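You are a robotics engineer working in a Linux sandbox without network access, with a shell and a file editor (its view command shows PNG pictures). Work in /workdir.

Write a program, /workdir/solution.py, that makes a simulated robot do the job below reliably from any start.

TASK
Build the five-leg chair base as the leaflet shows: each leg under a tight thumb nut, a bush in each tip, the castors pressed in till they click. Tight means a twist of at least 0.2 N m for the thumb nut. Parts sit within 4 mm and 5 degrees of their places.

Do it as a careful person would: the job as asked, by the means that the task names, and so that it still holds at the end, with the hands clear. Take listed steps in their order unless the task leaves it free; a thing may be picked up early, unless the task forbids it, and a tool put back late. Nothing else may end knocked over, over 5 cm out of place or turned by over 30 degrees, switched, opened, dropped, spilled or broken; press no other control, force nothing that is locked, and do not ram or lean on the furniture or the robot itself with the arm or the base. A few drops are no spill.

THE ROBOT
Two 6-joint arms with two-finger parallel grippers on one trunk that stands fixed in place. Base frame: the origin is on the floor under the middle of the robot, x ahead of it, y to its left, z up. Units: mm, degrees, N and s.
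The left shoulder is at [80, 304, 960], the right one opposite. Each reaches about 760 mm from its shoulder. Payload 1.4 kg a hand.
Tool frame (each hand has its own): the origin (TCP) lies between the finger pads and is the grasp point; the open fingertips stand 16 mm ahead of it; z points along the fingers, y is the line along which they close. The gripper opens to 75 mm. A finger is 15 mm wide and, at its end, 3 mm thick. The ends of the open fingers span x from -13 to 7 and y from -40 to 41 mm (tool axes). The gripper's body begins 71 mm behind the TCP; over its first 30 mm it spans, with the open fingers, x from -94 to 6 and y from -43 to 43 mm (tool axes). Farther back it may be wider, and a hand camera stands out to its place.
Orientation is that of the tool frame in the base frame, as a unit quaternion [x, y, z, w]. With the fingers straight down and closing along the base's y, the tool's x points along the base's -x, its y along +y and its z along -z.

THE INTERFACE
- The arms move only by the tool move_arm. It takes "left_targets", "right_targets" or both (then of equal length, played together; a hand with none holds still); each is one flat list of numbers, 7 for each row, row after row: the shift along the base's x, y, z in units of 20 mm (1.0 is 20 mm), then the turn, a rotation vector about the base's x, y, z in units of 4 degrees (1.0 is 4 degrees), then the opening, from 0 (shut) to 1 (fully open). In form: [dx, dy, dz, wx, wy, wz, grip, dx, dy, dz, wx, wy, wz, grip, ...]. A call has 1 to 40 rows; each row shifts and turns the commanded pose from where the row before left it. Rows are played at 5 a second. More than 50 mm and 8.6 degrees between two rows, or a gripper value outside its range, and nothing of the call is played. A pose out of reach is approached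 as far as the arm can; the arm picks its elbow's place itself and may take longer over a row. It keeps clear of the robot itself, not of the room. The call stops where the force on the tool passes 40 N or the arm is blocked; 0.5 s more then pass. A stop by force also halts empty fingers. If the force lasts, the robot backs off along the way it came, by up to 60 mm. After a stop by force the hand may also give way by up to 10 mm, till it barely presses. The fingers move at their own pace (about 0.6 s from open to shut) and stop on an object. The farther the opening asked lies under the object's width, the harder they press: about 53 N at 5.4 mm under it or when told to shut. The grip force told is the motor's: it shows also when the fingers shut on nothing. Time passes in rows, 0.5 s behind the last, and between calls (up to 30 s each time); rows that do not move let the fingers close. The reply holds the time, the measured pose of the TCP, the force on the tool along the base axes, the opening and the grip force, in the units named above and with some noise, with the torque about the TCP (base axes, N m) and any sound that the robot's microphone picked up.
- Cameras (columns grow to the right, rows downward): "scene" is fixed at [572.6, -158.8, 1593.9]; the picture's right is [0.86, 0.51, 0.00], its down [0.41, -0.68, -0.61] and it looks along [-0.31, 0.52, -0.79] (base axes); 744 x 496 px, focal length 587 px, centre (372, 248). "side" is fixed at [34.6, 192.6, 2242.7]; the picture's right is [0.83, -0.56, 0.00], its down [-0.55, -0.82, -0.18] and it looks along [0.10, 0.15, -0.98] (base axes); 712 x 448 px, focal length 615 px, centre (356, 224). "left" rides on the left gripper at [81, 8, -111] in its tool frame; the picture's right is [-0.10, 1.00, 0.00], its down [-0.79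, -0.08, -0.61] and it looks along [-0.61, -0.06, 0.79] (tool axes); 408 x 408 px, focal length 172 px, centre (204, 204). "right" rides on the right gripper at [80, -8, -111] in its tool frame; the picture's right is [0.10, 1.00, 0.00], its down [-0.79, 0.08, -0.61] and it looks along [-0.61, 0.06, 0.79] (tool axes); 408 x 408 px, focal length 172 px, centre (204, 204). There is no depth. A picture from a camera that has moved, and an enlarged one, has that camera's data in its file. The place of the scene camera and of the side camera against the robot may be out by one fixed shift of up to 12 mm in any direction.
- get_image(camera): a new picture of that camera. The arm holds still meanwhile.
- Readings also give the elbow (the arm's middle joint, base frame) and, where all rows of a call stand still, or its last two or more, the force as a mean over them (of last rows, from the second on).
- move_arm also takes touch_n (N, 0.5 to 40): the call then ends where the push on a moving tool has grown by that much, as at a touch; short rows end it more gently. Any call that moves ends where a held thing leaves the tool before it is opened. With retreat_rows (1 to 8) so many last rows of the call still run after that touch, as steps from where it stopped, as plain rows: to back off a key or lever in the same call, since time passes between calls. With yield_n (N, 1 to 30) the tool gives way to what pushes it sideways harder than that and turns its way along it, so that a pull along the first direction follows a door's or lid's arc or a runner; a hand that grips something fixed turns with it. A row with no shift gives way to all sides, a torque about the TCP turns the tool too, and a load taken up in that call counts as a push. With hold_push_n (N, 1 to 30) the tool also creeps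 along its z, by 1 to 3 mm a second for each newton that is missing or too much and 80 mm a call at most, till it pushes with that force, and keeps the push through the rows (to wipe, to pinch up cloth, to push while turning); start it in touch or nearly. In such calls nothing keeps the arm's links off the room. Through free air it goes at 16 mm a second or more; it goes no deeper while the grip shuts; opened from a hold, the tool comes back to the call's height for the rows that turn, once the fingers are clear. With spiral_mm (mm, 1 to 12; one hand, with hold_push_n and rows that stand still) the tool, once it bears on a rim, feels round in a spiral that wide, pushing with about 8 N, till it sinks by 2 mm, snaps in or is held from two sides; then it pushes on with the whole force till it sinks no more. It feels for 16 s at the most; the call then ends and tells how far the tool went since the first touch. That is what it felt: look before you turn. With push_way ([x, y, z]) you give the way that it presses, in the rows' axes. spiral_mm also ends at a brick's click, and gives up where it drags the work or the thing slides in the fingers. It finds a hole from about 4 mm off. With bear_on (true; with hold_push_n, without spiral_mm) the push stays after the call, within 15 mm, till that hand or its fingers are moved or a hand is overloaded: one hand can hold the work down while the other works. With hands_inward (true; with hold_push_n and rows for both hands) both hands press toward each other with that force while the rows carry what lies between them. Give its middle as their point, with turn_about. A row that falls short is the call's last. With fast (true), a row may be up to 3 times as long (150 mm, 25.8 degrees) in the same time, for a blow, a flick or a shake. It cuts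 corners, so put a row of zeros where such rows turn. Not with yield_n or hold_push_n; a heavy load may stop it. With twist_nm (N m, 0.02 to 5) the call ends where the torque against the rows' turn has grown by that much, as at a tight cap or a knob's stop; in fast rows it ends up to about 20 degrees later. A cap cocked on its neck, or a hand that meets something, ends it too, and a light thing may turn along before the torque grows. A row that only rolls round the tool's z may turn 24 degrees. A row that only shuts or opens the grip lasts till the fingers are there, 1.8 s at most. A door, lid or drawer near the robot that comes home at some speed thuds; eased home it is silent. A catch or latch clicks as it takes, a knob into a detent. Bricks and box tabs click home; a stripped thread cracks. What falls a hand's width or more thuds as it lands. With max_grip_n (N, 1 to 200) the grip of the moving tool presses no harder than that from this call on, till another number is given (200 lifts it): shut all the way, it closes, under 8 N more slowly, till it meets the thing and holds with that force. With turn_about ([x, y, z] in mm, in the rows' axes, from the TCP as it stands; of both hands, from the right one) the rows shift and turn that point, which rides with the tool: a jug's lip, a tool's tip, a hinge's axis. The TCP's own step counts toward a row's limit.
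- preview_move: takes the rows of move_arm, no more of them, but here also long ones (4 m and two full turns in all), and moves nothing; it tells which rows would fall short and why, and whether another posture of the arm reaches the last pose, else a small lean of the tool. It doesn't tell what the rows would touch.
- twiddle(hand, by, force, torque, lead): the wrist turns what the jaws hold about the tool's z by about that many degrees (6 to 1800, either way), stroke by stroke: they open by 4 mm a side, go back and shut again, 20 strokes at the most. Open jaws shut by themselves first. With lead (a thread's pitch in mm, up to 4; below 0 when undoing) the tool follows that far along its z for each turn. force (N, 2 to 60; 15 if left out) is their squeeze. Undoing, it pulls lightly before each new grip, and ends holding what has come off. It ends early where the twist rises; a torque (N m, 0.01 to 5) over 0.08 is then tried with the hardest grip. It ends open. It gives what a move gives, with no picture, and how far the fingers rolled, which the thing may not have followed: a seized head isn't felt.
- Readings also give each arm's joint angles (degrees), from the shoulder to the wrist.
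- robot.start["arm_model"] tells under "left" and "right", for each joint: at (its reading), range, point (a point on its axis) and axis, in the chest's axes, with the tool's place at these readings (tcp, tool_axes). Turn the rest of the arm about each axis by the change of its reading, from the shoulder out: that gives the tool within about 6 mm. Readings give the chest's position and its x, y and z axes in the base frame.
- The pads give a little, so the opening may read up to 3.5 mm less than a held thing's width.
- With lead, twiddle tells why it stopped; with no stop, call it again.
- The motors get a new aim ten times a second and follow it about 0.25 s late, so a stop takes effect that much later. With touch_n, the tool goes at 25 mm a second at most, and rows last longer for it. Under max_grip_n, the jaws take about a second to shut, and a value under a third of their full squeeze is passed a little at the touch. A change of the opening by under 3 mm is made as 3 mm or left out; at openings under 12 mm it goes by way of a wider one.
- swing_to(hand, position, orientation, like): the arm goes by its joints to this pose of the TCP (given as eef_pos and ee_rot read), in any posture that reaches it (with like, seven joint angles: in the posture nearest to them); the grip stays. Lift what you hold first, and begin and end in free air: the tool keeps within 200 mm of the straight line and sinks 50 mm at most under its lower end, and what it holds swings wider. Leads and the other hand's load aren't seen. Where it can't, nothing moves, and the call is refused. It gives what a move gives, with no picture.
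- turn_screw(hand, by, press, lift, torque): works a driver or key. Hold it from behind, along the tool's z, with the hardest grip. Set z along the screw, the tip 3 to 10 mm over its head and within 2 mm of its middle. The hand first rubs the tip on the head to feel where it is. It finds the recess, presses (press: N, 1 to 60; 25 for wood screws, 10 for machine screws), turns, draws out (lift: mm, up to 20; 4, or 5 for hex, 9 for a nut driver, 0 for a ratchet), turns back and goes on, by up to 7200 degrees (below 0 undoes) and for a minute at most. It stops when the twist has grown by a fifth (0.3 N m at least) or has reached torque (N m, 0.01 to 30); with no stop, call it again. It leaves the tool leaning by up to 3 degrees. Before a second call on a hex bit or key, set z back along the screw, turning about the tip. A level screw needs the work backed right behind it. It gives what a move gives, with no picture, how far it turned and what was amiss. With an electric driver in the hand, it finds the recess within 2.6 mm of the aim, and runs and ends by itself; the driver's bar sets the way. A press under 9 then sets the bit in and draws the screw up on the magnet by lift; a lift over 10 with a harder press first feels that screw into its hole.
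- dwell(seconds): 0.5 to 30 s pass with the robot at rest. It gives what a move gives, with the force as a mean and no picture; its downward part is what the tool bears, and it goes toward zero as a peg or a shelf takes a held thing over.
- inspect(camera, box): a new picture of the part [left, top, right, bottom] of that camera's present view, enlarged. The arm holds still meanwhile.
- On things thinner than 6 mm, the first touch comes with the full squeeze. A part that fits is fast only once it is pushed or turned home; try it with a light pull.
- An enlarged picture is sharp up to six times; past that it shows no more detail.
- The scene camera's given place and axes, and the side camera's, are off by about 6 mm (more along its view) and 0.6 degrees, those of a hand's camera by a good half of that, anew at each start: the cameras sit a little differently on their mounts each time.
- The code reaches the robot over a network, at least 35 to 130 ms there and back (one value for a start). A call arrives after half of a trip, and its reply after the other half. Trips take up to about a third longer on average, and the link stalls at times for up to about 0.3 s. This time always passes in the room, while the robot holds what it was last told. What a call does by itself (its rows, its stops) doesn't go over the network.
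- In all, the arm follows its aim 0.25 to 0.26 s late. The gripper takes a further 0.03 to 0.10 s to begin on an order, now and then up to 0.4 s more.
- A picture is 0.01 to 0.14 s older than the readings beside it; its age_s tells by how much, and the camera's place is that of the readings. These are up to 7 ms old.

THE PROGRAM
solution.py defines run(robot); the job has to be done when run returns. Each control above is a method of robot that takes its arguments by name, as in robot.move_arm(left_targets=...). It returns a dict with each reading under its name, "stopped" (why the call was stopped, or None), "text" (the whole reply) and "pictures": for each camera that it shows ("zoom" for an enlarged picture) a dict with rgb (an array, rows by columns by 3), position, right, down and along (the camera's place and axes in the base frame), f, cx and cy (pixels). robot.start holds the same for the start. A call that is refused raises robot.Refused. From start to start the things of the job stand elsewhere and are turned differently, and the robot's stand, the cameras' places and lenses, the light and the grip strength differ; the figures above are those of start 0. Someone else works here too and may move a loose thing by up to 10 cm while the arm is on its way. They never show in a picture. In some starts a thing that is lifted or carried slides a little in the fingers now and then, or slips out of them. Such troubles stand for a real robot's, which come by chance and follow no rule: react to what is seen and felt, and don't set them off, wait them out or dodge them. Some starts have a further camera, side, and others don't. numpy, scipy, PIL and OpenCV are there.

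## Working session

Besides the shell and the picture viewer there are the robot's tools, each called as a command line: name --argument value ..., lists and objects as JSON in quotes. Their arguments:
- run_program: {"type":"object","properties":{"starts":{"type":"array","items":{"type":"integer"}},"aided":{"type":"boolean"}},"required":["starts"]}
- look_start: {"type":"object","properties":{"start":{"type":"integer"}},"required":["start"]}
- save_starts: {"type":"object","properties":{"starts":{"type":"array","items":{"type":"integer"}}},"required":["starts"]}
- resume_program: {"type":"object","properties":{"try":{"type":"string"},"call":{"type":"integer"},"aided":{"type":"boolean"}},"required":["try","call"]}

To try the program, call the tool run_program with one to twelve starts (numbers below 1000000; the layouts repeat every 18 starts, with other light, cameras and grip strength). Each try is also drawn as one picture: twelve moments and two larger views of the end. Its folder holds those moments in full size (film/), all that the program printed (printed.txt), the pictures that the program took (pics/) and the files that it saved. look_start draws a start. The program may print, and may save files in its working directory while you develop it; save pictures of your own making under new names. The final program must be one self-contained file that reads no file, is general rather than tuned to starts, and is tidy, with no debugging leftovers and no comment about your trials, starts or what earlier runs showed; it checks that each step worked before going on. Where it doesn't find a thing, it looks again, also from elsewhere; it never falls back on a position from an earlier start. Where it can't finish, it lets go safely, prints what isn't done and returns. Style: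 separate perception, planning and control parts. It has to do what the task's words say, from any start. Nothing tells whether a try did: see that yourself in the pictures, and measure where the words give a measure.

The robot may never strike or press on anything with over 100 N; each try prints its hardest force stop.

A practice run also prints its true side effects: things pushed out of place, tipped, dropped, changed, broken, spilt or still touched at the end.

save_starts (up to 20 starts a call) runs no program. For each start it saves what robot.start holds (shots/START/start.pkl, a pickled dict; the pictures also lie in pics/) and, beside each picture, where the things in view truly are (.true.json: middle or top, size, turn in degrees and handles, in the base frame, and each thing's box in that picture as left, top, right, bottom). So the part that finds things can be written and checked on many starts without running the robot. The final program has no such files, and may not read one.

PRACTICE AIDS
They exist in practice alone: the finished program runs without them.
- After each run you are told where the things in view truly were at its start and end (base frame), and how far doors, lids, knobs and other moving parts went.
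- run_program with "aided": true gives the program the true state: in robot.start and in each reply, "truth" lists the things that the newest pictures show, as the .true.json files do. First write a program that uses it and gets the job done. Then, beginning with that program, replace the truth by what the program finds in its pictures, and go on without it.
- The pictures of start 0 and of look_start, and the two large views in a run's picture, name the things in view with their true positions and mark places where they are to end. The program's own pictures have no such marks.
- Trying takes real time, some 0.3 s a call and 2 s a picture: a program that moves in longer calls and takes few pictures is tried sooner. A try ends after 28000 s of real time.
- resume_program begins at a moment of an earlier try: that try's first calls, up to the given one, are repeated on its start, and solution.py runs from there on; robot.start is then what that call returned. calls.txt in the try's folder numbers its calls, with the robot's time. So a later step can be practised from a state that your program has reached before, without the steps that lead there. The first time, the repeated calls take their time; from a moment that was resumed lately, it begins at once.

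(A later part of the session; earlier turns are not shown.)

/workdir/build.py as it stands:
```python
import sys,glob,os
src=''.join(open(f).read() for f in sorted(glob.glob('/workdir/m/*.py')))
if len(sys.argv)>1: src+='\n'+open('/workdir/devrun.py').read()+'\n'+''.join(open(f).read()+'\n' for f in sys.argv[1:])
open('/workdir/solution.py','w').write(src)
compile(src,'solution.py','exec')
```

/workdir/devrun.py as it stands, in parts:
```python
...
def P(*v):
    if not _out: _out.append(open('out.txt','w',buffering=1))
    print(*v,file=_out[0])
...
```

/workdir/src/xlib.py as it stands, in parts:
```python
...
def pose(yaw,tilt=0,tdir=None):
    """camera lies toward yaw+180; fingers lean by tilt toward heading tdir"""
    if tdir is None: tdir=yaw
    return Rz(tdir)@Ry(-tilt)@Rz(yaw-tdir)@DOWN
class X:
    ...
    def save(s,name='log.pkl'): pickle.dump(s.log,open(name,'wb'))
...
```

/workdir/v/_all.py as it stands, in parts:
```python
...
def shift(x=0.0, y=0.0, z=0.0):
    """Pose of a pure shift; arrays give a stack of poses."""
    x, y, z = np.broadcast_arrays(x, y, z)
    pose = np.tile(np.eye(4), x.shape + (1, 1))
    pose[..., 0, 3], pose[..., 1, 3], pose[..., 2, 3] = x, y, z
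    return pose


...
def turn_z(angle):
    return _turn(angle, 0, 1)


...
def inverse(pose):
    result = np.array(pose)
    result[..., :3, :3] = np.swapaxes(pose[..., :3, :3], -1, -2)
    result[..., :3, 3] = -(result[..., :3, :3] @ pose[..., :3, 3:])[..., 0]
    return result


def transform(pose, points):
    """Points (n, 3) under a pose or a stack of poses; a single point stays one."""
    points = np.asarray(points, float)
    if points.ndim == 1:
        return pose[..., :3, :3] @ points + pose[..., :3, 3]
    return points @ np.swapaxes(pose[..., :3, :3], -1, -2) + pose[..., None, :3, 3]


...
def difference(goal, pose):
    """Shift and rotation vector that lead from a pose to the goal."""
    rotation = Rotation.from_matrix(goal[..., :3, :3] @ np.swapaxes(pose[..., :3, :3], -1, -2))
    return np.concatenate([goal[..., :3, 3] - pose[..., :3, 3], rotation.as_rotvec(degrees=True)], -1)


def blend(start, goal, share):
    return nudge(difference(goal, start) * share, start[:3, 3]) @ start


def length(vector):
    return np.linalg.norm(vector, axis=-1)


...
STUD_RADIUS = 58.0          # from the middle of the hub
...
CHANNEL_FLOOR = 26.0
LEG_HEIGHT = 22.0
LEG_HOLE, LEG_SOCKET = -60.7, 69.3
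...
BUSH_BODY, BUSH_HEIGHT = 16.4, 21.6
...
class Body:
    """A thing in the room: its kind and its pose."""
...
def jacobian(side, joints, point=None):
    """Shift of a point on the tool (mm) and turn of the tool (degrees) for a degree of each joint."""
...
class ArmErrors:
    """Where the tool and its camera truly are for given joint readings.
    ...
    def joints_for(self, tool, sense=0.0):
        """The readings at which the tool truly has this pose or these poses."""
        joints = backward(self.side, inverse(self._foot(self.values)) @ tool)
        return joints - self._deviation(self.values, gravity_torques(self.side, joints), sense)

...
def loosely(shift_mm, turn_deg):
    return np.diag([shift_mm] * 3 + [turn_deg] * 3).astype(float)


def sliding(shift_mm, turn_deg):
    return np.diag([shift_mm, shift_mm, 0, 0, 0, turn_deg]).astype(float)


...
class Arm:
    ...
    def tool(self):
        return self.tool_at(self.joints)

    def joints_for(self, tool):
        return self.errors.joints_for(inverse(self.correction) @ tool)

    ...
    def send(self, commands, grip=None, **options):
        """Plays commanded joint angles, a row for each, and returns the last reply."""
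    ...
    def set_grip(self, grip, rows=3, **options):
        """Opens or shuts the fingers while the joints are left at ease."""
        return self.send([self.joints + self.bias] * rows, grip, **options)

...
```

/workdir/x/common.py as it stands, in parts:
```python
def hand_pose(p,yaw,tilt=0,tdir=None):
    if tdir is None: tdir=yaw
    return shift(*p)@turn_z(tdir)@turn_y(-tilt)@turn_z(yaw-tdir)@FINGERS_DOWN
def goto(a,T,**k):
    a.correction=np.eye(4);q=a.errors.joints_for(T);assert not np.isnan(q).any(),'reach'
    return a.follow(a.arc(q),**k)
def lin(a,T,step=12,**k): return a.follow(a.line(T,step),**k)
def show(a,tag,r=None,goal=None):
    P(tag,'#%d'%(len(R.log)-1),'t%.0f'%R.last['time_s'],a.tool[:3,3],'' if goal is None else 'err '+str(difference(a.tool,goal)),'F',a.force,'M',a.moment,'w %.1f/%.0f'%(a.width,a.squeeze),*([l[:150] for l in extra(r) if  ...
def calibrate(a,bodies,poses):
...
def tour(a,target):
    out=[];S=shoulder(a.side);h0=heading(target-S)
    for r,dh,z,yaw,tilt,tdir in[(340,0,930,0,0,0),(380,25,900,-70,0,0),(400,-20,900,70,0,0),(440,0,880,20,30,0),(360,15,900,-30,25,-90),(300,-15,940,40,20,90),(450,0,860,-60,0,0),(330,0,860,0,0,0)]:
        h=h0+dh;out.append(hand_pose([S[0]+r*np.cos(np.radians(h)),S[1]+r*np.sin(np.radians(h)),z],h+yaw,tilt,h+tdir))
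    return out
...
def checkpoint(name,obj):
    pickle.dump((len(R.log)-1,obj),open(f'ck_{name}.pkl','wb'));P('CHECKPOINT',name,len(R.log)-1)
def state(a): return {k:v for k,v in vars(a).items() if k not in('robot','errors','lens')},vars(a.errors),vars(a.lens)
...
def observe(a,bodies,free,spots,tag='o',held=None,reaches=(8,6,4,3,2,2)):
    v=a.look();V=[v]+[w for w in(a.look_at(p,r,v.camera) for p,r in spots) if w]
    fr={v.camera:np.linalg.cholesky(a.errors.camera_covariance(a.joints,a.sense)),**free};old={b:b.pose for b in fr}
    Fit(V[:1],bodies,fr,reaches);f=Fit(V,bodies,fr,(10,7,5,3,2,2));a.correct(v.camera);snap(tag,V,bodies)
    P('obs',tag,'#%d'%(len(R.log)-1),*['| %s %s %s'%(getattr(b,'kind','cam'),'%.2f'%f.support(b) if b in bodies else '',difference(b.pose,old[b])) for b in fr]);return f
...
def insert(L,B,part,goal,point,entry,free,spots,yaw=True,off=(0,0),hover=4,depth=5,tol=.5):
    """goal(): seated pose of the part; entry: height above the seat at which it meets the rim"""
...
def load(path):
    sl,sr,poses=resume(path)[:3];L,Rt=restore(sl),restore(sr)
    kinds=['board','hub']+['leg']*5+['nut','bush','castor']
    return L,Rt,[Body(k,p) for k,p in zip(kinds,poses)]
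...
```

```bash
cd /workdir; for f in x/e2.py x/e4.py x/e5.py x/e6.py x/e7.py dev.py tab.py last.sh; do echo "--- $f"; cat $f; done; python tab.py | head -150 | cut -c1-220
```

```text
--- x/e2.py
def insert(L,B,part,goal,point,entry,free,spots,yaw=True,off=(0,0),hover=4):
    """goal(): seated pose of the part; entry: height above the seat at which it meets the rim"""
    grasp=inverse(L.tool)@part.pose
    def see(tag):
        nonlocal grasp
        part.pose=L.tool@grasp;observe(L,B,free(),spots(),tag);grasp=inverse(L.tool)@part.pose
        P('   off',transform(part.pose,point)-transform(goal(),point),difference(part.pose,goal())[3:])
    T=lambda h:shift(off[0],off[1],h)@goal()@inverse(grasp)
    lin(L,T(entry+14),8);see('high')
    lin(L,T(entry+hover),4);show(L,'hover',None,T(entry+hover))
    for k in range(2):
        see('hover');n=len(R.log);ok=L.trim(T(entry),transform(grasp,point),.3,yaw)
        if len(R.log)==n: break
    L.dip(transform(grasp,point),transform(goal(),point)[2]+entry-5,push=2);show(L,'dip');see('dip')
    return grasp
def main(R):
    board,hub,L,Rt=setup(R)
    goto(Rt,hand_pose([300,-450,1000],-30))
    calibrate(L,[board,hub],tour(L,hub.position))
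    legs=[Body('leg',shift(345+64*k,544,749)@turn_z(-90)) for k in range(5)];leg=legs[0];B=[board,hub]+legs
    G=hand_pose([-22,0,22],180)   # tool in the leg's frame, camera over the socket
    T=leg.pose@G;goto(L,shift(z=45)@T,grip=46,rest=3)
    observe(L,B,{leg:sliding(3,2)},[(leg.position,70)],'pick');T=leg.pose@G
    r=lin(L,T,6);show(L,'at leg',r,T)
    r=L.set_grip(0);show(L,'shut',r,T)
    grasp=inverse(L.tool)@leg.pose
    r=lin(L,shift(z=90)@T);show(L,'lift',r)
    goal=lambda:hub.pose@shift(STUD_RADIUS-LEG_HOLE,0,CHANNEL_FLOOR)
    goto(L,shift(z=70)@goal()@inverse(grasp));leg.pose=L.tool@grasp
    checkpoint('a',(state(L),state(Rt),[b.pose for b in B]))
    for off in[(0,0),(0,.8),(-1.2,0),(0,-1.6),(2,0),(0,0)]:
        P('=== OFF',off)
        grasp=insert(L,B,leg,goal,[LEG_HOLE,0,0],34,lambda:{hub:sliding(2,1),leg:loosely(1.5,1.)},lambda:[(transform(leg.pose,[LEG_HOLE,0,5]),40)],off=off)
        if off!=(0,0) or not 'first' in dir(): lin(L,shift(z=25)@L.tool,5,free=False);leg.pose=L.tool@grasp;first=1
    T=shift(z=-2)@goal()@inverse(grasp);r=lin(L,T,4,free=False);show(L,'down',r,T);leg.pose=L.tool@grasp
    observe(L,B,{hub:sliding(2,1),leg:loosely(2,1.5)},[],'down');P('off',difference(leg.pose,goal()))
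    L.set_grip(45);lin(L,shift(z=50)@L.tool);leg.pose=goal()
    observe(L,B,{hub:sliding(2,1),leg:loosely(2,1.5)},[(leg.position,70)],'done');P('off',difference(leg.pose,goal()))
    checkpoint('b',(state(L),state(Rt),[b.pose for b in B]))
    P(truth('leg')[0],truth('hub'),L.bias,L.kick_threshold)
--- x/e4.py
def main(R):
    L,Rt,B=load('/workdir/runs/014_start4/ck_b.pkl');board,hub,leg=B[:3];leg.pose=hub.pose@shift(STUD_RADIUS-LEG_HOLE,0,CHANNEL_FLOOR)
    nut=Body('nut',shift(325,-50,749));B.append(nut)
    T=hand_pose(nut.position+[0,0,19.5],-53);lin(L,shift(z=40)@L.tool);goto(L,shift(z=70)@T,grip=44);lin(L,shift(z=25)@T)
    observe(L,B,{nut:sliding(3,0)},[(nut.position,25)],'pick');T=hand_pose(nut.position+[0,0,19.5],-53)
    r=lin(L,T,5);show(L,'at nut',r,T)
    r=L.set_grip(0);show(L,'shut',r,T)
    grasp=inverse(L.tool)@nut.pose
    r=lin(L,shift(z=100)@T);show(L,'lift',r)
    seat=lambda:hub.pose@shift(STUD_RADIUS,0,CHANNEL_FLOOR+LEG_HEIGHT)
    goal=lambda:shift(*seat()[:3,3])@turn_z(40)
    goto(L,shift(z=50)@goal()@inverse(grasp));nut.pose=L.tool@grasp;show(L,'over')
    grasp=insert(L,B,nut,goal,[0,0,0],12,lambda:{hub:sliding(2,1),nut:loosely(1.5,1.5)},lambda:[(nut.position,30)],yaw=False)
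    checkpoint('c',(state(L),state(Rt),[b.pose for b in B]))
    for k in range(3):
        r=L.call('twiddle',hand='left',by=360,force=15,torque=.25,lead=1.25);show(L,'twiddle',r);P(r['text'].split('\n')[-1],[k for k in r.keys() if not k.startswith(('left','right'))])
        nut.pose=shift(*seat()[:2,3],nut.position[2]-1);observe(L,B,{hub:sliding(3,2),nut:np.diag([1,1,2,1,1,0.])},[(nut.position,30)],'tw');P('nut',nut.position-seat()[:3,3],truth('nut')[0],truth('hub'))
--- x/e5.py
def about(p,a,dz=0): return shift(p[0],p[1],dz)@turn_z(a)@shift(-p[0],-p[1],0)
def main(R):
    L,Rt,B=load('/workdir/runs/015_start4/ck_c.pkl');board,hub,leg=B[:3];nut=B[7]
    seat=lambda:(hub.pose@shift(STUD_RADIUS,0,CHANNEL_FLOOR+LEG_HEIGHT))[:3,3]
    h=heading(seat()-shoulder('left'));z=8.
    def tr():
        R.get_image(camera='scene');t=[t for t in R.last['truth'] if 'nut' in t['name']][0];hb=truth('hub')[0];return t['centre'],t['yaw'],hb['centre'],hb['yaw']
    def stroke(by,dz,step=8,**k):
        T=L.tool;n=int(abs(by)/step)+1;Q=L.joints_for(np.array([about(seat(),by*i/n,dz*i/n)@T for i in range(1,n+1)]))
        r=L.follow(Q,free=False,**k);return r,about(seat(),by,dz)@T
    def back(z):
        L.set_grip(38,2);y0=yawof(L.tool);y1=h+95;n=int(abs(y1-y0)/8)+1
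        Ts=np.array([hand_pose(seat()+[0,0,z+19.5],y0+(y1-y0)*i/n) for i in range(1,n+1)]);r=L.follow(L.joints_for(Ts));show(L,'back',r,Ts[-1])
    for k in range(16):
        if k: back(max(z,0))
        r=L.set_grip(0,3,max_grip_n=14);y0=yawof(L.tool);by=(h-95)-y0
        r,G=stroke(by,by/360*1.25-(2 if k==0 else 0));z+=by/360*1.25
        show(L,'stroke %d z%.1f'%(k,z),r,G);P('    lag',backward('left',L.command)-L.joints,tr())
        if k>=9: checkpoint('d%d'%k,(state(L),state(Rt),[b.pose for b in B]))
        if abs(L.moment[2])>.45: break
--- x/e6.py
def about(p,a,dz=0): return shift(p[0],p[1],dz)@turn_z(a)@shift(-p[0],-p[1],0)
def main(R):
    L,Rt,B=load('/workdir/runs/016_start4/ck_d10.pkl');board,hub,leg=B[:3];nut=B[7]
    seat=lambda:(hub.pose@shift(STUD_RADIUS,0,CHANNEL_FLOOR+LEG_HEIGHT))[:3,3]
    h=heading(seat()-shoulder('left'));z=8.
    def tr():
        R.get_image(camera='scene');t=[t for t in R.last['truth'] if 'nut' in t['name']][0];hb=truth('hub')[0];return t['centre'],t['yaw'],hb['centre'],hb['yaw']
    def stroke(by,dz,step=8,**k):
        T=L.tool;n=int(abs(by)/step)+1;Q=L.joints_for(np.array([about(seat(),by*i/n,dz*i/n)@T for i in range(1,n+1)]))
        r=L.follow(Q,free=False,**k);return r,about(seat(),by,dz)@T
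    def back(z):
        L.set_grip(38,2);y0=yawof(L.tool);y1=h+95;n=int(abs(y1-y0)/8)+1
        Ts=np.array([hand_pose(seat()+[0,0,z+19.5],y0+(y1-y0)*i/n) for i in range(1,n+1)]);r=L.follow(L.joints_for(Ts));show(L,'back',r,Ts[-1])
    back(1);r=L.set_grip(0,3,max_grip_n=14);y0=yawof(L.tool);by=(h-95)-y0
    r,G=stroke(by,by/360*1.25,twist_nm=.1);show(L,'stroke',r,G);P(r['stopped'],yawof(L.tool)-y0,tr())
    L.set_grip(38,2);T=hand_pose(seat()+[0,0,19.5],h+20);n=12;y0=yawof(L.tool);L.follow(L.joints_for(np.array([hand_pose(seat()+[0,0,19.5],y0+(h+20-y0)*i/n) for i in range(1,n+1)])))
    r=L.set_grip(0,3,max_grip_n=200);show(L,'grip',r);T0=L.tool
    checkpoint('e',(state(L),state(Rt),[b.pose for b in B]))
    for lead in(1.5,2.5,3.5,4.5,5.5,6.5,8,9.5,11):
        T=L.tool;q=L.joints_for(about(seat(),-lead)@T);r=L.send([q+L.bias]*4)
        show(L,'lead %.1f'%lead,r);P('    turned %.1f'%(yawof(L.tool)-yawof(T0)),'lag',backward('left',L.command)-L.joints,tr())
    r=L.set_grip(0,4);show(L,'ease',r);P('    turned %.1f'%(yawof(L.tool)-yawof(T0)),tr())
    for lead in(1.5,2.5,3.5,4.5,5.5,6.5,8,9.5):
        T=L.tool;q=L.joints_for(about(seat(),lead)@T);r=L.send([q+L.bias]*4)
        show(L,'undo %.1f'%lead,r);P('    turned %.1f'%(yawof(L.tool)-yawof(T0)),'lag',backward('left',L.command)-L.joints,tr())
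--- x/e7.py
def main(R):
    L,Rt,B=load('/workdir/runs/017_start4/ck_e.pkl');board,hub,leg=B[:3];nut=B[7]
    seat=lambda:(hub.pose@shift(STUD_RADIUS,0,CHANNEL_FLOOR+LEG_HEIGHT))[:3,3]
    for lead in(3,6,8,9,10):
        r=L.send([L.joints_for(about(seat(),-lead)@L.tool)+L.bias]*4);show(L,'lead %.1f'%lead,r)
    L.set_grip(0,2);L.set_grip(44);lin(L,shift(z=50)@L.tool);anchor(L);nut.pose=shift(*seat())
    T=leg.pose@hand_pose([35,0,22],180);goto(L,shift(z=50)@T);show(L,'over',None,shift(z=50)@T);lin(L,T,6);show(L,'at',None,T);L.set_grip(0);show(L,'shut')
    rel=[inverse(hub.pose)@b.pose for b in(leg,nut)];g=inverse(hub.pose)@L.tool
    def move(M,n):
        H=[blend(np.eye(4),M,i/n) if M[0,0]==1 else about(hub.position,heading(M[:3,0])*i/n) for i in range(1,n+1)]
        r=L.follow(L.joints_for(np.array([h@hub.pose@g for h in H])),free=False);hub.pose=M@hub.pose;show(L,'moved',r,hub.pose@g);P('   lag',backward('left',L.command)-L.joints,tr('hub','leg','nut'),hub.position)
    for k in range(3): move(about(hub.position,20),6)
    for k in range(2): move(shift(-20,-15,0),5)
    L.set_grip(44);hub.pose=L.tool@inverse(g);hub.pose=shift(*hub.position[:2],749)@turn_z(heading(hub.pose[:3,0]));lin(L,shift(z=90)@L.tool)
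    v=L.look();f=Fit([v],[hub],{hub:sliding(20,8)},(20,16,12,9,7,5,4,3,2));leg.pose,nut.pose=[hub.pose@r for r in rel]
    observe(L,B,{hub:sliding(5,3)},[],'hub');leg.pose,nut.pose=[hub.pose@r for r in rel];P(hub.position,heading(hub.pose[:3,0]),tr('hub','leg','nut'))
    goto(L,hand_pose([300,450,1000],30))
    calibrate(Rt,[board,hub],[shift(z=25)@T for T in tour(Rt,np.array([480,0,749]))])
    checkpoint('f',(state(L),state(Rt),[b.pose for b in B]))
--- dev.py
import glob,pickle,numpy as np,cv2,os
from mont import mont
np.set_printoptions(precision=2,suppress=True,linewidth=170)
def source(upto='99'):
    return ''.join(open(f).read() for f in sorted(glob.glob('/workdir/m/*.py')) if os.path.basename(f)[:2]<=upto)
_src=source();open('/workdir/v/_all.py','w').write(_src)
exec(compile(_src,'/workdir/v/_all.py','exec'))
def overlay(view,bodies,scale=1,screens=(),mask=True):
    im=view.rgb.copy()
    if mask: im[view.hidden>0]=(im[view.hidden>0]*.7+np.array([0,50,0])).astype(np.uint8)
    im=cv2.resize(im,None,fx=scale,fy=scale,interpolation=cv2.INTER_CUBIC);S=[s for b in list(bodies)+list(screens) for s in b.solids()]
    col={'board':(0,255,255),'hub':(255,0,255),'leg':(0,255,0),'nut':(255,0,0),'bush':(0,0,255),'castor':(255,255,0)}
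    for b in bodies:
        P,_=visible_edges(view,b,S)
        for u in view.project(transform(b.pose,P))*scale-.5: cv2.circle(im,(int(u[0]*16),int(u[1]*16)),14,col.get(b.kind,(255,0,0)),-1,cv2.LINE_AA,4)
    return im
def pictures(run):
    log=pickle.load(open(f'/workdir/runs/{run}/log.pkl','rb'));out=[];state=dict(log[0][2])
    for i,(name,k,r) in enumerate(log):
        state.update(r)
        if name in('get_image','inspect'):
            pic=r['pictures'][k['camera'] if name=='get_image' else 'zoom'];out.append(dict(i=i,camera=k['camera'],zoom=name=='inspect',pic=dict(pic),state=dict(state)))
    return log,out
def read_pose(st,a): return make_pose(st[a+'_eef_pos'],Rotation.from_quat(st[a+'_ee_rot']).as_matrix())

from PIL import Image
def lastrun(start=None): return sorted(glob.glob(f'/workdir/runs/*_start{"*" if start is None else start}'))[-1]
def loadlog(run):
    return pickle.load(open(run+'/log.pkl','rb'))
def loadpic(run,log,i):
    name,p=list(log[i][2]['pictures'].items())[0];return dict(p,rgb=np.array(Image.open(f'{run}/pics/{i:03d}_{name}.png').convert('RGB')))
def loadpic(run,log,i):
    files=[f for f in sorted(glob.glob(run+'/pics/*.png'),key=lambda f:int(os.path.basename(f).split('_')[0])) if not os.path.basename(f).startswith('000')]
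    idx=[k for k,l in enumerate(log) if l[0] in('get_image','inspect') and 'refused' not in l[2]];files=files[len(files)-len(idx):] if len(files)>len(idx) else files
    name,p=list(log[i][2]['pictures'].items())[0];return dict(p,rgb=np.array(Image.open(files[idx.index(i)]).convert('RGB')))
--- tab.py
import json,glob,sys,numpy as np
for s in range(18):
    T={}
    for f in glob.glob(f'shots/{s}/pics/*.true.json'):
        for t in json.load(open(f))['things']:
            T[(t['name'],tuple(t.get('centre',t.get('top'))))]=t
    print('== start',s)
    for n in sorted(set(k[0] for k in T)):
        L=[t for k,t in T.items() if k[0]==n]
        print(' ',n,len(L),' | '.join('%d,%d,%d y%d%s'%(*t['centre'],t['yaw'],' t%d'%t['tilt'] if t['tilt'] else '') for t in L))
--- last.sh
d=$(ls -d /workdir/runs/* | tail -1); echo $d; cat $d/out.txt | cut -c1-${1:-420}; ls $d/o*.png 2>/dev/null | xargs -n1 basename | tr '\n' ' '
== start 0
  base hub 1 241,523,779 y-45
  base leg 5 -105,664,760 y-45 | -74,743,760 y-40 | -15,755,760 y-45 | 30,800,760 y-45 | 76,845,760 y-45
  braked castor 2 383,83,773 y125 t103 | 457,202,788 y45 t3
  castor bush 5 343,187,760 y-45 | 467,316,760 y-121 | 441,258,760 y-156 | 555,477,760 y115 | 462,378,760 y104
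  thumb nut 3 301,230,757 y-45 | 354,283,757 y-45 | 408,337,757 y-45
== start 1
  base hub 1 490,200,779 y-90
  base leg 5 345,544,760 y-90 | 405,527,760 y91 | 473,544,760 y-90 | 537,544,760 y-90 | 601,544,760 y-90
  braked castor 2 337,-162,783 y-85 t8 | 416,-180,788 y0 t3
  castor bush 5 294,-105,760 y-20 | 468,-72,760 y-31 | 357,-100,760 y-84 | 710,-40,750 y-120 t77 | 633,-75,760 y-15
  thumb nut 3 325,-50,757 y-90 | 413,-45,757 y-100 | 488,-131,757 y-124
== start 2
  base hub 1 490,200,779 y-90
  base leg 5 345,544,760 y-90 | 409,544,760 y-90 | 473,544,760 y-90 | 537,544,760 y-90 | 619,524,760 y-79
  braked castor 2 263,-369,762 y173 t90 | 416,-180,788 y0 t3
  castor bush 5 303,-97,760 y-64 | 442,-122,760 y122 | 483,-99,760 y-1 | 721,-126,751 y-5 | 659,-113,760 y157
  thumb nut 3 343,-41,757 y128 | 408,-38,757 y-60 | 502,-26,757 y-1
== start 3
  base hub 1 490,200,779 y-90
  base leg 5 345,544,760 y-90 | 409,544,760 y-90 | 473,544,760 y-90 | 537,544,760 y-90 | 601,544,760 y-90
  braked castor 2 364,-258,765 y160 t52 | 416,-180,788 y0 t3
  castor bush 5 325,-110,760 y-90 | 401,-110,760 y-90 | 465,-94,760 y167 | 672,-89,760 y146 | 756,-71,751 y-50
  thumb nut 3 345,-52,757 y162 | 403,-30,757 y166 | 477,-50,757 y-90
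== start 4
  base hub 1 490,200,779 y-90
  base leg 5 345,544,760 y-90 | 409,544,760 y-90 | 473,544,760 y-90 | 537,544,760 y-90 | 601,544,760 y-90
  braked castor 2 340,-180,788 y0 t3 | 447,-213,777 y40 t95
  castor bush 5 325,-110,760 y-90 | 374,-96,760 y12 | 483,-130,760 y-59 | 548,-25,760 y98 | 636,-29,760 y71
  thumb nut 3 325,-50,757 y-90 | 379,-38,757 y83 | 477,-50,757 y-90
== start 5
  base hub 1 490,200,779 y-90
  base leg 5 345,544,760 y-90 | 409,544,760 y-90 | 473,544,760 y-90 | 537,544,760 y-90 | 618,499,760 y-94
  braked castor 2 433,-319,762 y-131 t90 | 416,-180,788 y0 t3
  castor bush 5 336,-27,760 y-3 | 360,-147,760 y40 | 747,-195,751 y67 | 536,-137,760 y71 | 583,-44,760 y-148
  thumb nut 3 293,-61,757 y-94 | 401,-50,757 y-90 | 477,-50,757 y-90
== start 6
  base hub 1 490,250,779 y-90
  base leg 5 345,594,760 y-90 | 409,594,760 y-90 | 473,594,760 y-90 | 537,594,760 y-90 | 601,594,760 y-90
  braked castor 2 296,-175,773 y5 t90 | 416,-130,788 y0 t3
  castor bush 5 325,-60,760 y-90 | 660,-149,760 y172 | 429,-74,760 y45 | 553,-60,760 y-90 | 511,-72,760 y-23
  thumb nut 3 325,0,757 y-90 | 411,16,757 y-17 | 462,4,757 y40
== start 7
  base hub 1 490,250,779 y-90
  base leg 5 345,594,760 y-90 | 409,594,760 y-90 | 473,594,760 y-90 | 537,594,760 y-90 | 601,594,760 y-90
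  braked castor 2 326,-199,772 y139 t85 | 416,-130,788 y0 t3
  castor bush 5 340,-55,760 y-65 | 401,-60,760 y-90 | 451,-75,760 y129 | 568,-22,760 y-6 | 745,-28,751 y8
  thumb nut 3 325,0,757 y-90 | 408,-15,757 y179 | 490,-16,757 y-132
== start 8
  base hub 1 490,200,779 y-90
  base leg 5 408,427,760 y-1 | 349,530,760 y40 | 473,544,760 y-90 | 537,544,760 y-90 | 618,568,760 y78
  braked castor 2 270,-132,760 y86 t44 | 414,-178,788 y10 t1
  castor bush 5 306,-81,760 y-18 | 367,-85,760 y49 | 477,-109,760 y-99 | 719,-149,750 y-73 t77 | 684,-40,760 y95
  thumb nut 3 294,-38,757 y144 | 426,-40,757 y-52 | 489,-42,757 y14
== start 9
  base hub 1 490,200,779 y-90
  base leg 5 345,544,760 y-90 | 409,544,760 y-90 | 474,535,760 y106 | 537,544,760 y-90 | 601,544,760 y-90
  braked castor 2 552,-279,758 y-13 t47 | 416,-180,788 y0 t3
  castor bush 5 325,-110,760 y-90 | 401,-110,760 y-90 | 456,-133,760 y-141 | 671,-27,760 y23 | 561,-98,760 y70
  thumb nut 3 325,-50,757 y-90 | 401,-50,757 y-90 | 477,-50,757 y-90
== start 10
  base hub 1 490,250,779 y-90
  base leg 5 345,594,760 y-90 | 409,594,760 y-90 | 473,594,760 y-90 | 537,594,760 y-90 | 595,621,760 y-92
  braked castor 2 461,-210,770 y64 t76 | 416,-130,788 y0 t3
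  castor bush 5 349,-53,760 y-78 | 409,-80,760 y124 | 477,-60,760 y-90 | 528,-60,760 y-61 | 759,-92,751 y-40
  thumb nut 3 325,0,757 y-90 | 376,6,757 y-55 | 455,-13,757 y-31
== start 11
  base hub 1 490,200,779 y-90
  base leg 5 345,544,760 y-90 | 409,544,760 y-90 | 473,544,760 y-90 | 537,544,760 y-90 | 601,544,760 y-90
  braked castor 2 605,-286,768 y170 t114 | 416,-180,788 y0 t3
  castor bush 5 348,-97,760 y116 | 403,-135,760 y-108 | 447,-70,760 y148 | 726,-153,751 y-33 | 598,-117,760 y-166
  thumb nut 3 331,-26,757 y165 | 401,-50,757 y-90 | 496,-56,757 y-114
== start 12
  base hub 1 480,208,779 y-89
  base leg 5 330,550,760 y-89 | 397,530,760 y-75 | 458,552,760 y-89 | 522,553,760 y-89 | 586,554,760 y-89
  braked castor 2 331,-285,762 y-113 t90 | 411,-173,788 y1 t3
  castor bush 5 290,-96,760 y39 | 378,-88,760 y-50 | 471,-102,760 y-89 | 663,-49,760 y-91 | 671,-83,760 y-38
  thumb nut 3 299,-27,757 y-170 | 425,-121,757 y-66 | 391,-29,757 y-174
== start 13
  base hub 1 490,200,779 y-90
  base leg 5 345,544,760 y-90 | 409,544,760 y-90 | 473,544,760 y-90 | 537,544,760 y-90 | 601,544,760 y-90
  braked castor 2 327,-318,762 y-102 t90 | 403,-158,783 y-106 t8
  castor bush 5 325,-110,760 y-90 | 434,-86,760 y12 | 477,-110,760 y-90 | 714,-100,750 y102 t77 | 656,-73,760 y-178
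  thumb nut 3 305,-58,757 y47 | 384,-39,757 y-130 | 505,-31,757 y71
== start 14
  base hub 1 490,200,779 y-90
  base leg 5 345,544,760 y-90 | 409,544,760 y-90 | 473,544,760 y-90 | 553,562,760 y-93 | 601,544,760 y-90
  braked castor 2 340,-180,788 y0 t3 | 416,-180,788 y0 t3
  castor bush 5 310,-109,760 y-117 | 377,-109,760 y138 | 459,-123,760 y-113 | 750,-60,751 y-167 | 720,4,750 y119 t77
  thumb nut 3 319,-63,757 y-179 | 376,-60,757 y-33 | 444,-40,757 y-16
== start 15
  base hub 1 490,200,779 y-90
  base leg 5 343,550,760 y-85 | 409,544,760 y-90 | 473,544,760 y-90 | 537,544,760 y-90 | 601,544,760 y-90
  braked castor 2 404,-403,762 y28 t90 | 416,-180,788 y0 t3
  castor bush 5 325,-110,760 y-90 | 371,-80,760 y41 | 443,-126,760 y145 | 588,-135,760 y-61 | 511,-117,760 y95
  thumb nut 3 325,-50,757 y-90 | 429,-51,757 y-73 | 477,-50,757 y-90
== start 16
  base hub 1 540,150,779 y-90
  base leg 5 395,494,760 y-90 | 468,473,760 y95 | 523,494,760 y-90 | 587,494,760 y-90 | 651,494,760 y-90
  braked castor 2 499,-370,762 y-131 t90 | 466,-230,788 y0 t3
  castor bush 5 375,-160,760 y-90 | 429,-142,760 y43 | 530,-186,760 y94 | 694,-83,760 y91 | 653,-129,760 y178
  thumb nut 3 375,-100,757 y-90 | 437,-80,757 y22 | 517,-95,757 y-58
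== start 17
  base hub 1 392,252,779 y3
  base leg 5 295,594,760 y-90 | 359,594,760 y-90 | 415,589,760 y80 | 487,594,760 y-90 | 551,594,760 y-90
  braked castor 2 296,-225,762 y-118 t66 | 366,-130,788 y0 t3
  castor bush 5 242,-47,760 y-154 | 351,-60,760 y-90 | 439,-43,760 y165 | 704,-16,751 y-106 | 548,-55,760 y107
  thumb nut 3 288,-3,757 y-16 | 375,13,757 y-58 | 427,0,757 y-90
```

View /workdir/start0/pics/000_scene.png

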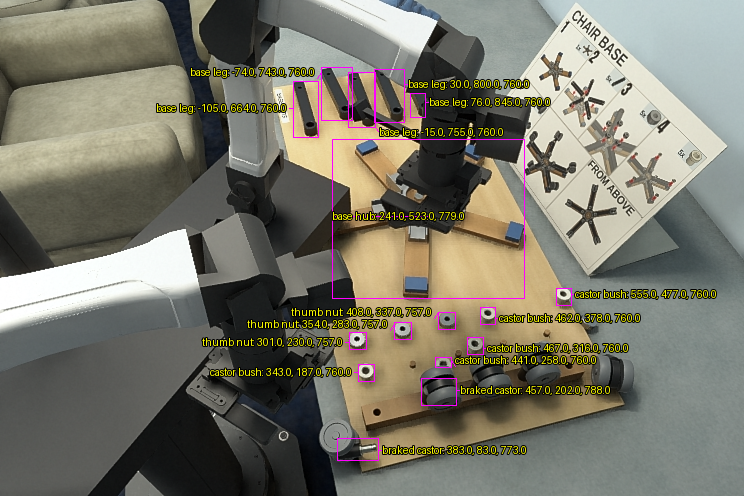

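```bash
cd /workdir; ls v | head -100 | tr '\n' ' '; ls runs; cat shots/4/pics/000_scene.true.json | head -c 2500; ls runs/001*/pics runs/002*/pics | head -60
```

```text
_all.py a.png b.png o16.txt o3.txt scenes0.png scenes1.png scenes2.png z0.png z1.png 002_start3
003_start4
005_start4
006_start11
006_start16
006_start3
007_start16
007_start3
008_start4
009_start4
010_start4
011_start4
012_start4
013_start4
014_start4
015_start4
016_start4
017_start4
018_start4
{"time_s": 0.0, "things": [{"name": "base hub", "centre": [490.0, 200.0, 779.0], "size": [394.0, 375.0, 60.0], "yaw": -90.0, "tilt": 0, "foot_top_z": [749.0, 809.0], "box": [208, 155, 419, 315]}, {"name": "base leg", "centre": [345.0, 544.0, 760.0], "size": [168.0, 28.0, 22.0], "yaw": -90.0, "tilt": 0, "foot_top_z": [749.0, 771.0], "box": [196, 364, 294, 469]}, {"name": "castor bush", "centre": [325.0, -110.0, 760.0], "size": [24.0, 23.0, 22.0], "yaw": -90.0, "tilt": 0, "foot_top_z": [749.0, 771.0], "box": [483, 167, 496, 182]}, {"name": "base leg", "centre": [409.0, 544.0, 760.0], "size": [168.0, 28.0, 22.0], "yaw": -90.0, "tilt": 0, "foot_top_z": [749.0, 771.0], "box": [163, 343, 262, 441]}, {"name": "castor bush", "centre": [374.0, -96.0, 760.0], "size": [24.0, 23.0, 22.0], "yaw": 12.0, "tilt": 0, "foot_top_z": [749.0, 771.0], "box": [458, 162, 471, 176]}, {"name": "base leg", "centre": [473.0, 544.0, 760.0], "size": [168.0, 28.0, 22.0], "yaw": -90.0, "tilt": 0, "foot_top_z": [749.0, 771.0], "box": [133, 323, 232, 416]}, {"name": "castor bush", "centre": [483.0, -130.0, 760.0], "size": [24.0, 23.0, 22.0], "yaw": -59.0, "tilt": 0, "foot_top_z": [749.0, 771.0], "box": [421, 135, 433, 149]}, {"name": "base leg", "centre": [537.0, 544.0, 760.0], "size": [168.0, 28.0, 22.0], "yaw": -90.0, "tilt": 0, "foot_top_z":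 [749.0, 771.0], "box": [103, 304, 203, 392]}, {"name": "castor bush", "centre": [548.0, -25.0, 760.0], "size": [24.0, 23.0, 22.0], "yaw": 98.0, "tilt": 0, "foot_top_z": [749.0, 771.0], "box": [367, 149, 379, 163]}, {"name": "base leg", "centre": [601.0, 544.0, 760.0], "size": [168.0, 28.0, 22.0], "yaw": -90.0, "tilt": 0, "foot_top_z": [749.0, 771.0], "box": [76, 286, 176, 370]}, {"name": "castor bush", "centre": [636.0, -29.0, 760.0], "size": [24.0, 23.0, 22.0], "yaw": 71.0, "tilt": 0, "foot_top_z": [749.0, 771.0], "box": [335, 133, 346, 147]}, {"name": "thumb nut", "centre": [325.0, -50.0, 757.0], "size": [27.0, 27.0, 16.0], "yaw": -90.0, "tilt": 0, "foot_top_z": [749.0, 765.0], "box": [467, 185, 482, 198]}, {"name": "braked castor", "centre": [340.0, -180.0, 788.0], "size": [45.0, 18.0, 71.0], "yaw": 0.0, "tilt": 3, "foot_top_z": [751.0, 825.0], "box": [500, 126, 513, 154]}, {"name": "thumb nut", "centre": [379.0, -38.0, 757.0], "size": [27.0, 27.0, 16.0], "yaw": 83.0, "tilt": 0, "foot_top_z": [749.0, 765.0], "box": [440, 178, 454, 191]}, {"name": "braked castor", "centre": [447.0, -213.0, 777.0], "size": [45.0, 18.0, 71.0], "yaw": 40.0, "tilt": 9runs/002_start3/pics:
000_left.json
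000_left.png
000_right.json
000_right.png
000_scene.json
000_scene.png
000_side.json
000_side.pngls: cannot access 'runs/001*/pics': No such file or directory
```

```bash
cd /workdir; python - <<'E'
import json,glob,collections
c=collections.Counter()
for f in glob.glob('shots/*/pics/*.true.json'):
    for t in json.load(open(f))['things']: c[(t['name'],tuple(t['size']))]+=1
print(c)
E
ls runs/003_start4/pics runs/005_start4/pics | head -100 | tr '\n' ' '; ls pics
```

```text
Counter({('base leg', (168.0, 28.0, 22.0)): 720, ('castor bush', (24.0, 23.0, 22.0)): 720, ('thumb nut', (27.0, 27.0, 16.0)): 432, ('braked castor', (45.0, 18.0, 71.0)): 288, ('base hub', (394.0, 375.0, 60.0)): 144})
runs/003_start4/pics: 000_left.json 000_left.png 000_right.json 000_right.png 000_scene.json 000_scene.png 000_side.json 000_side.png 001_zoom.json 001_zoom.png 002_zoom.json 002_zoom.png 003_zoom.json 003_zoom.png 004_zoom.json 004_zoom.png 005_zoom.json 005_zoom.png 006_zoom.json 006_zoom.png 007_zoom.json 007_zoom.png 008_zoom.json 008_zoom.png  runs/005_start4/pics: 000_left.json 000_left.png 000_right.json 000_right.png 000_scene.json 000_scene.png 000_side.json 000_side.png 004_left.json 004_left.png 044_left.json 044_left.png 045_zoom.json 045_zoom.png 047_left.json 047_left.png 048_zoom.json 048_zoom.png 051_left.json 051_left.png 052_zoom.json 052_zoom.png 055_left.json 055_left.png 056_zoom.json 056_zoom.png 058_left.json 058_left.png 059_zoom.json 059_zoom.png 061_left.json 061_left.png 062_zoom.json 062_zoom.png 065_left.json 065_left.png 066_zoom.json 066_zoom.png 068_left.json 068_left.png 069_zoom.json 069_zoom.png 072_left.json 072_left.png 073_zoom.json 073_zoom.png 075_left.json 075_left.png 076_zoom.json 076_zoom.png 
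```

```bash
cd /workdir; python - <<'E'
from PIL import Image
import glob
fs=sorted(glob.glob('runs/003_start4/pics/00[1-8]_zoom.png'))
ims=[Image.open(f).convert('RGB') for f in fs]
print([i.size for i in ims])
W=Image.new('RGB',(4*480,2*330))
for k,i in enumerate(ims): W.paste(i.resize((480,320)),((k%4)*480,(k//4)*330))
W.save('v/a.png')
E
```

```text
[(744, 496), (744, 496), (744, 496), (744, 496), (744, 496), (744, 496), (744, 496), (744, 496)]
```

View /workdir/v/a.png

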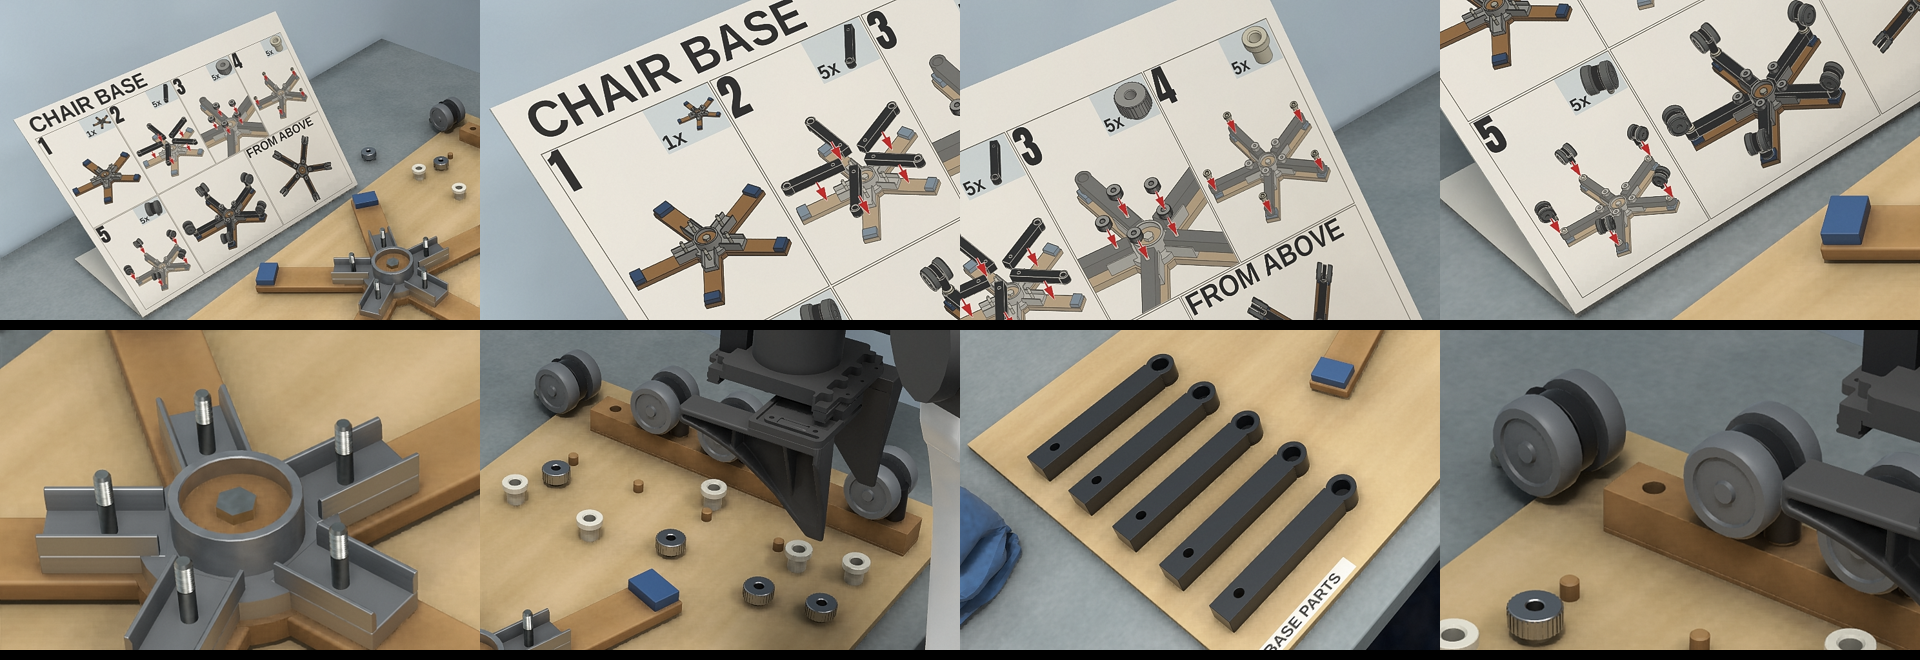

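```bash
cd /workdir; cat >> x/common.py <<'E'
STIFF=np.array([80,80,80,40,10,10.])
def lead(a,F,point=None,q=None):
    J=jacobian(a.side,a.joints if q is None else q,point)[:3];return np.degrees(np.degrees(J.T@F)/1000/STIFF)
def trr(name,near):
    T=[t for t in R.last['truth'] if name in t['name']]
    if not T: return None
    t=min(T,key=lambda t:length(np.array(t['centre'])-near));return t['centre'],t['yaw'],t['tilt'],t['foot_top_z']
E
cat > x/e8.py <<'E'
def main(R):
    L,A,B=load('/workdir/runs/018_start4/ck_f.pkl');board,hub,leg=B[:3];nut=B[7]
    hub.pose=shift(509.7,166.7,749)@turn_z(218);leg.pose=hub.pose@shift(STUD_RADIUS-LEG_HOLE,0,CHANNEL_FLOOR);nut.pose=hub.pose@shift(STUD_RADIUS,0,48)
    A.errors=ArmErrors('right',A.errors.stated_mount)
    calibrate(A,[board,hub,leg],[shift(z=25)@T for T in tour(A,np.array([480,0,749]))])
    bush=Body('bush',shift(325,-110,749));B.append(bush)
    H=BUSH_HEIGHT+16-9
    T=hand_pose(bush.position+[0,0,H],90);goto(A,shift(z=90)@T,grip=40);lin(A,shift(z=25)@T)
    observe(A,B,{bush:sliding(3,0)},[(bush.position,25)],'pick');T=hand_pose(bush.position+[0,0,H],90)
    r=lin(A,T,5);show(A,'at bush',r,T)
    r=A.set_grip(0);show(A,'shut',r,T)
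    grasp=inverse(A.tool)@bush.pose
    r=lin(A,shift(z=20)@T,4);show(A,'lift',r);r=lin(A,shift(z=100)@T);show(A,'lift',r)
    rim=lambda:transform(leg.pose,[LEG_SOCKET,0,LEG_HEIGHT])
    goal=lambda:shift(*rim()-[0,0,BUSH_BODY])
    goto(A,shift(z=50)@goal()@inverse(grasp));bush.pose=A.tool@grasp;show(A,'over')
    observe(A,B,{hub:sliding(4,2),leg:sliding(4,2),bush:loosely(1.5,.3)},[(rim(),30)],'over')
    grasp=insert(A,B,bush,goal,[0,0,0],BUSH_BODY,lambda:{hub:sliding(2,1),leg:sliding(2,1),bush:loosely(1.5,.3)},lambda:[(rim()+[0,0,8],30)],yaw=False,tol=.6,depth=6)
    P(trr('bush',rim()),rim())
    checkpoint('g',(state(A),state(L),[b.pose for b in B]))
    for F in(0,3,6,10,15,20):
        T=shift(z=-1)@goal()@inverse(grasp);q=A.joints_for(blend(A.tool,T,min(1,6/max(length(difference(T,A.tool)[:3]),1))))
        r=A.send([q+A.bias+A.LAG*np.sign(q-A.joints)*(abs(q-A.joints)>.3)+lead(A,[0,0,-F])]*3);show(A,'press %d'%F,r,T)
    A.set_grip(0,2);r=A.set_grip(40);show(A,'open',r);lin(A,shift(z=25)@A.tool);bush.pose=goal()
    observe(A,B,{hub:sliding(2,1),leg:sliding(2,1),bush:np.diag([1,1,4,0,0,0.])},[(rim()+[0,0,5],30)],'done');P(trr('bush',rim()),rim(),bush.position)
    checkpoint('h',(state(L),state(A),[b.pose for b in B]))
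E
python build.py x/common.py x/e8.py
```

```text
(no output)
```

resume_program --try "018_start4" --call 306 --aided true

```text
start 4: the program ran to its end; ended at 542 s after 63 calls; force stops 0; side effects: none; picture: runs/019_start4/film.png
truly, at the start (base frame, mm): base hub middle [490.0, 200.0, 779.0], turned -90.0 degrees; base leg middle [345.0, 544.0, 760.0], turned -90.0 degrees; castor bush middle [325.0, -110.0, 760.0], turned -90.0 degrees; base leg middle [409.0, 544.0, 760.0], turned -90.0 degrees; castor bush middle [374.0, -96.0, 760.0], turned 12.0 degrees; base leg middle [473.0, 544.0, 760.0], turned -90.0 degrees; castor bush middle [483.0, -130.0, 760.0], turned -59.0 degrees; base leg middle [537.0, 544.0, 760.0], turned -90.0 degrees; castor bush middle [548.0, -25.0, 760.0], turned 98.0 degrees; base leg middle [601.0, 544.0, 760.0], turned -90.0 degrees; castor bush middle [636.0, -29.0, 760.0], turned 71.0 degrees; thumb nut middle [325.0, -50.0, 757.0], turned -90.0 degrees; braked castor middle [340.0, -180.0, 788.0], turned 0.0 degrees; thumb nut middle [379.0, -38.0, 757.0], turned 83.0 degrees; braked castor middle [447.0, -213.0, 777.0], turned 40.0 degrees; thumb nut middle [477.0, -50.0, 757.0], turned -90.0 degrees
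truly, at the end (base frame, mm): base hub middle [499.0, 159.0, 779.0], turned -52.0 degrees; base leg middle [416.0, 92.0, 786.0], turned -140.0 degrees; castor bush middle [362.0, 52.0, 803.0], turned -98.0 degrees; base leg middle [409.0, 544.0, 760.0], turned -90.0 degrees; castor bush middle [374.0, -96.0, 760.0], turned 12.0 degrees; base leg middle [473.0, 544.0, 760.0], turned -90.0 degrees; castor bush middle [483.0, -130.0, 760.0], turned -59.0 degrees; base leg middle [537.0, 544.0, 760.0], turned -90.0 degrees; castor bush middle [605.0, -4.0, 760.0], turned 110.0 degrees; base leg middle [601.0, 544.0, 760.0], turned -90.0 degrees; castor bush middle [636.0, -29.0, 760.0], turned 71.0 degrees; thumb nut middle [464.0, 131.0, 805.0], turned -27.0 degrees; braked castor middle [340.0, -180.0, 788.0], turned 0.0 degrees; thumb nut middle [379.0, -38.0, 757.0], turned 83.0 degrees; braked castor middle [444.0, -215.0, 773.0], turned 45.0 degrees; thumb nut middle [477.0, -50.0, 757.0], turned -90.0 degrees
```

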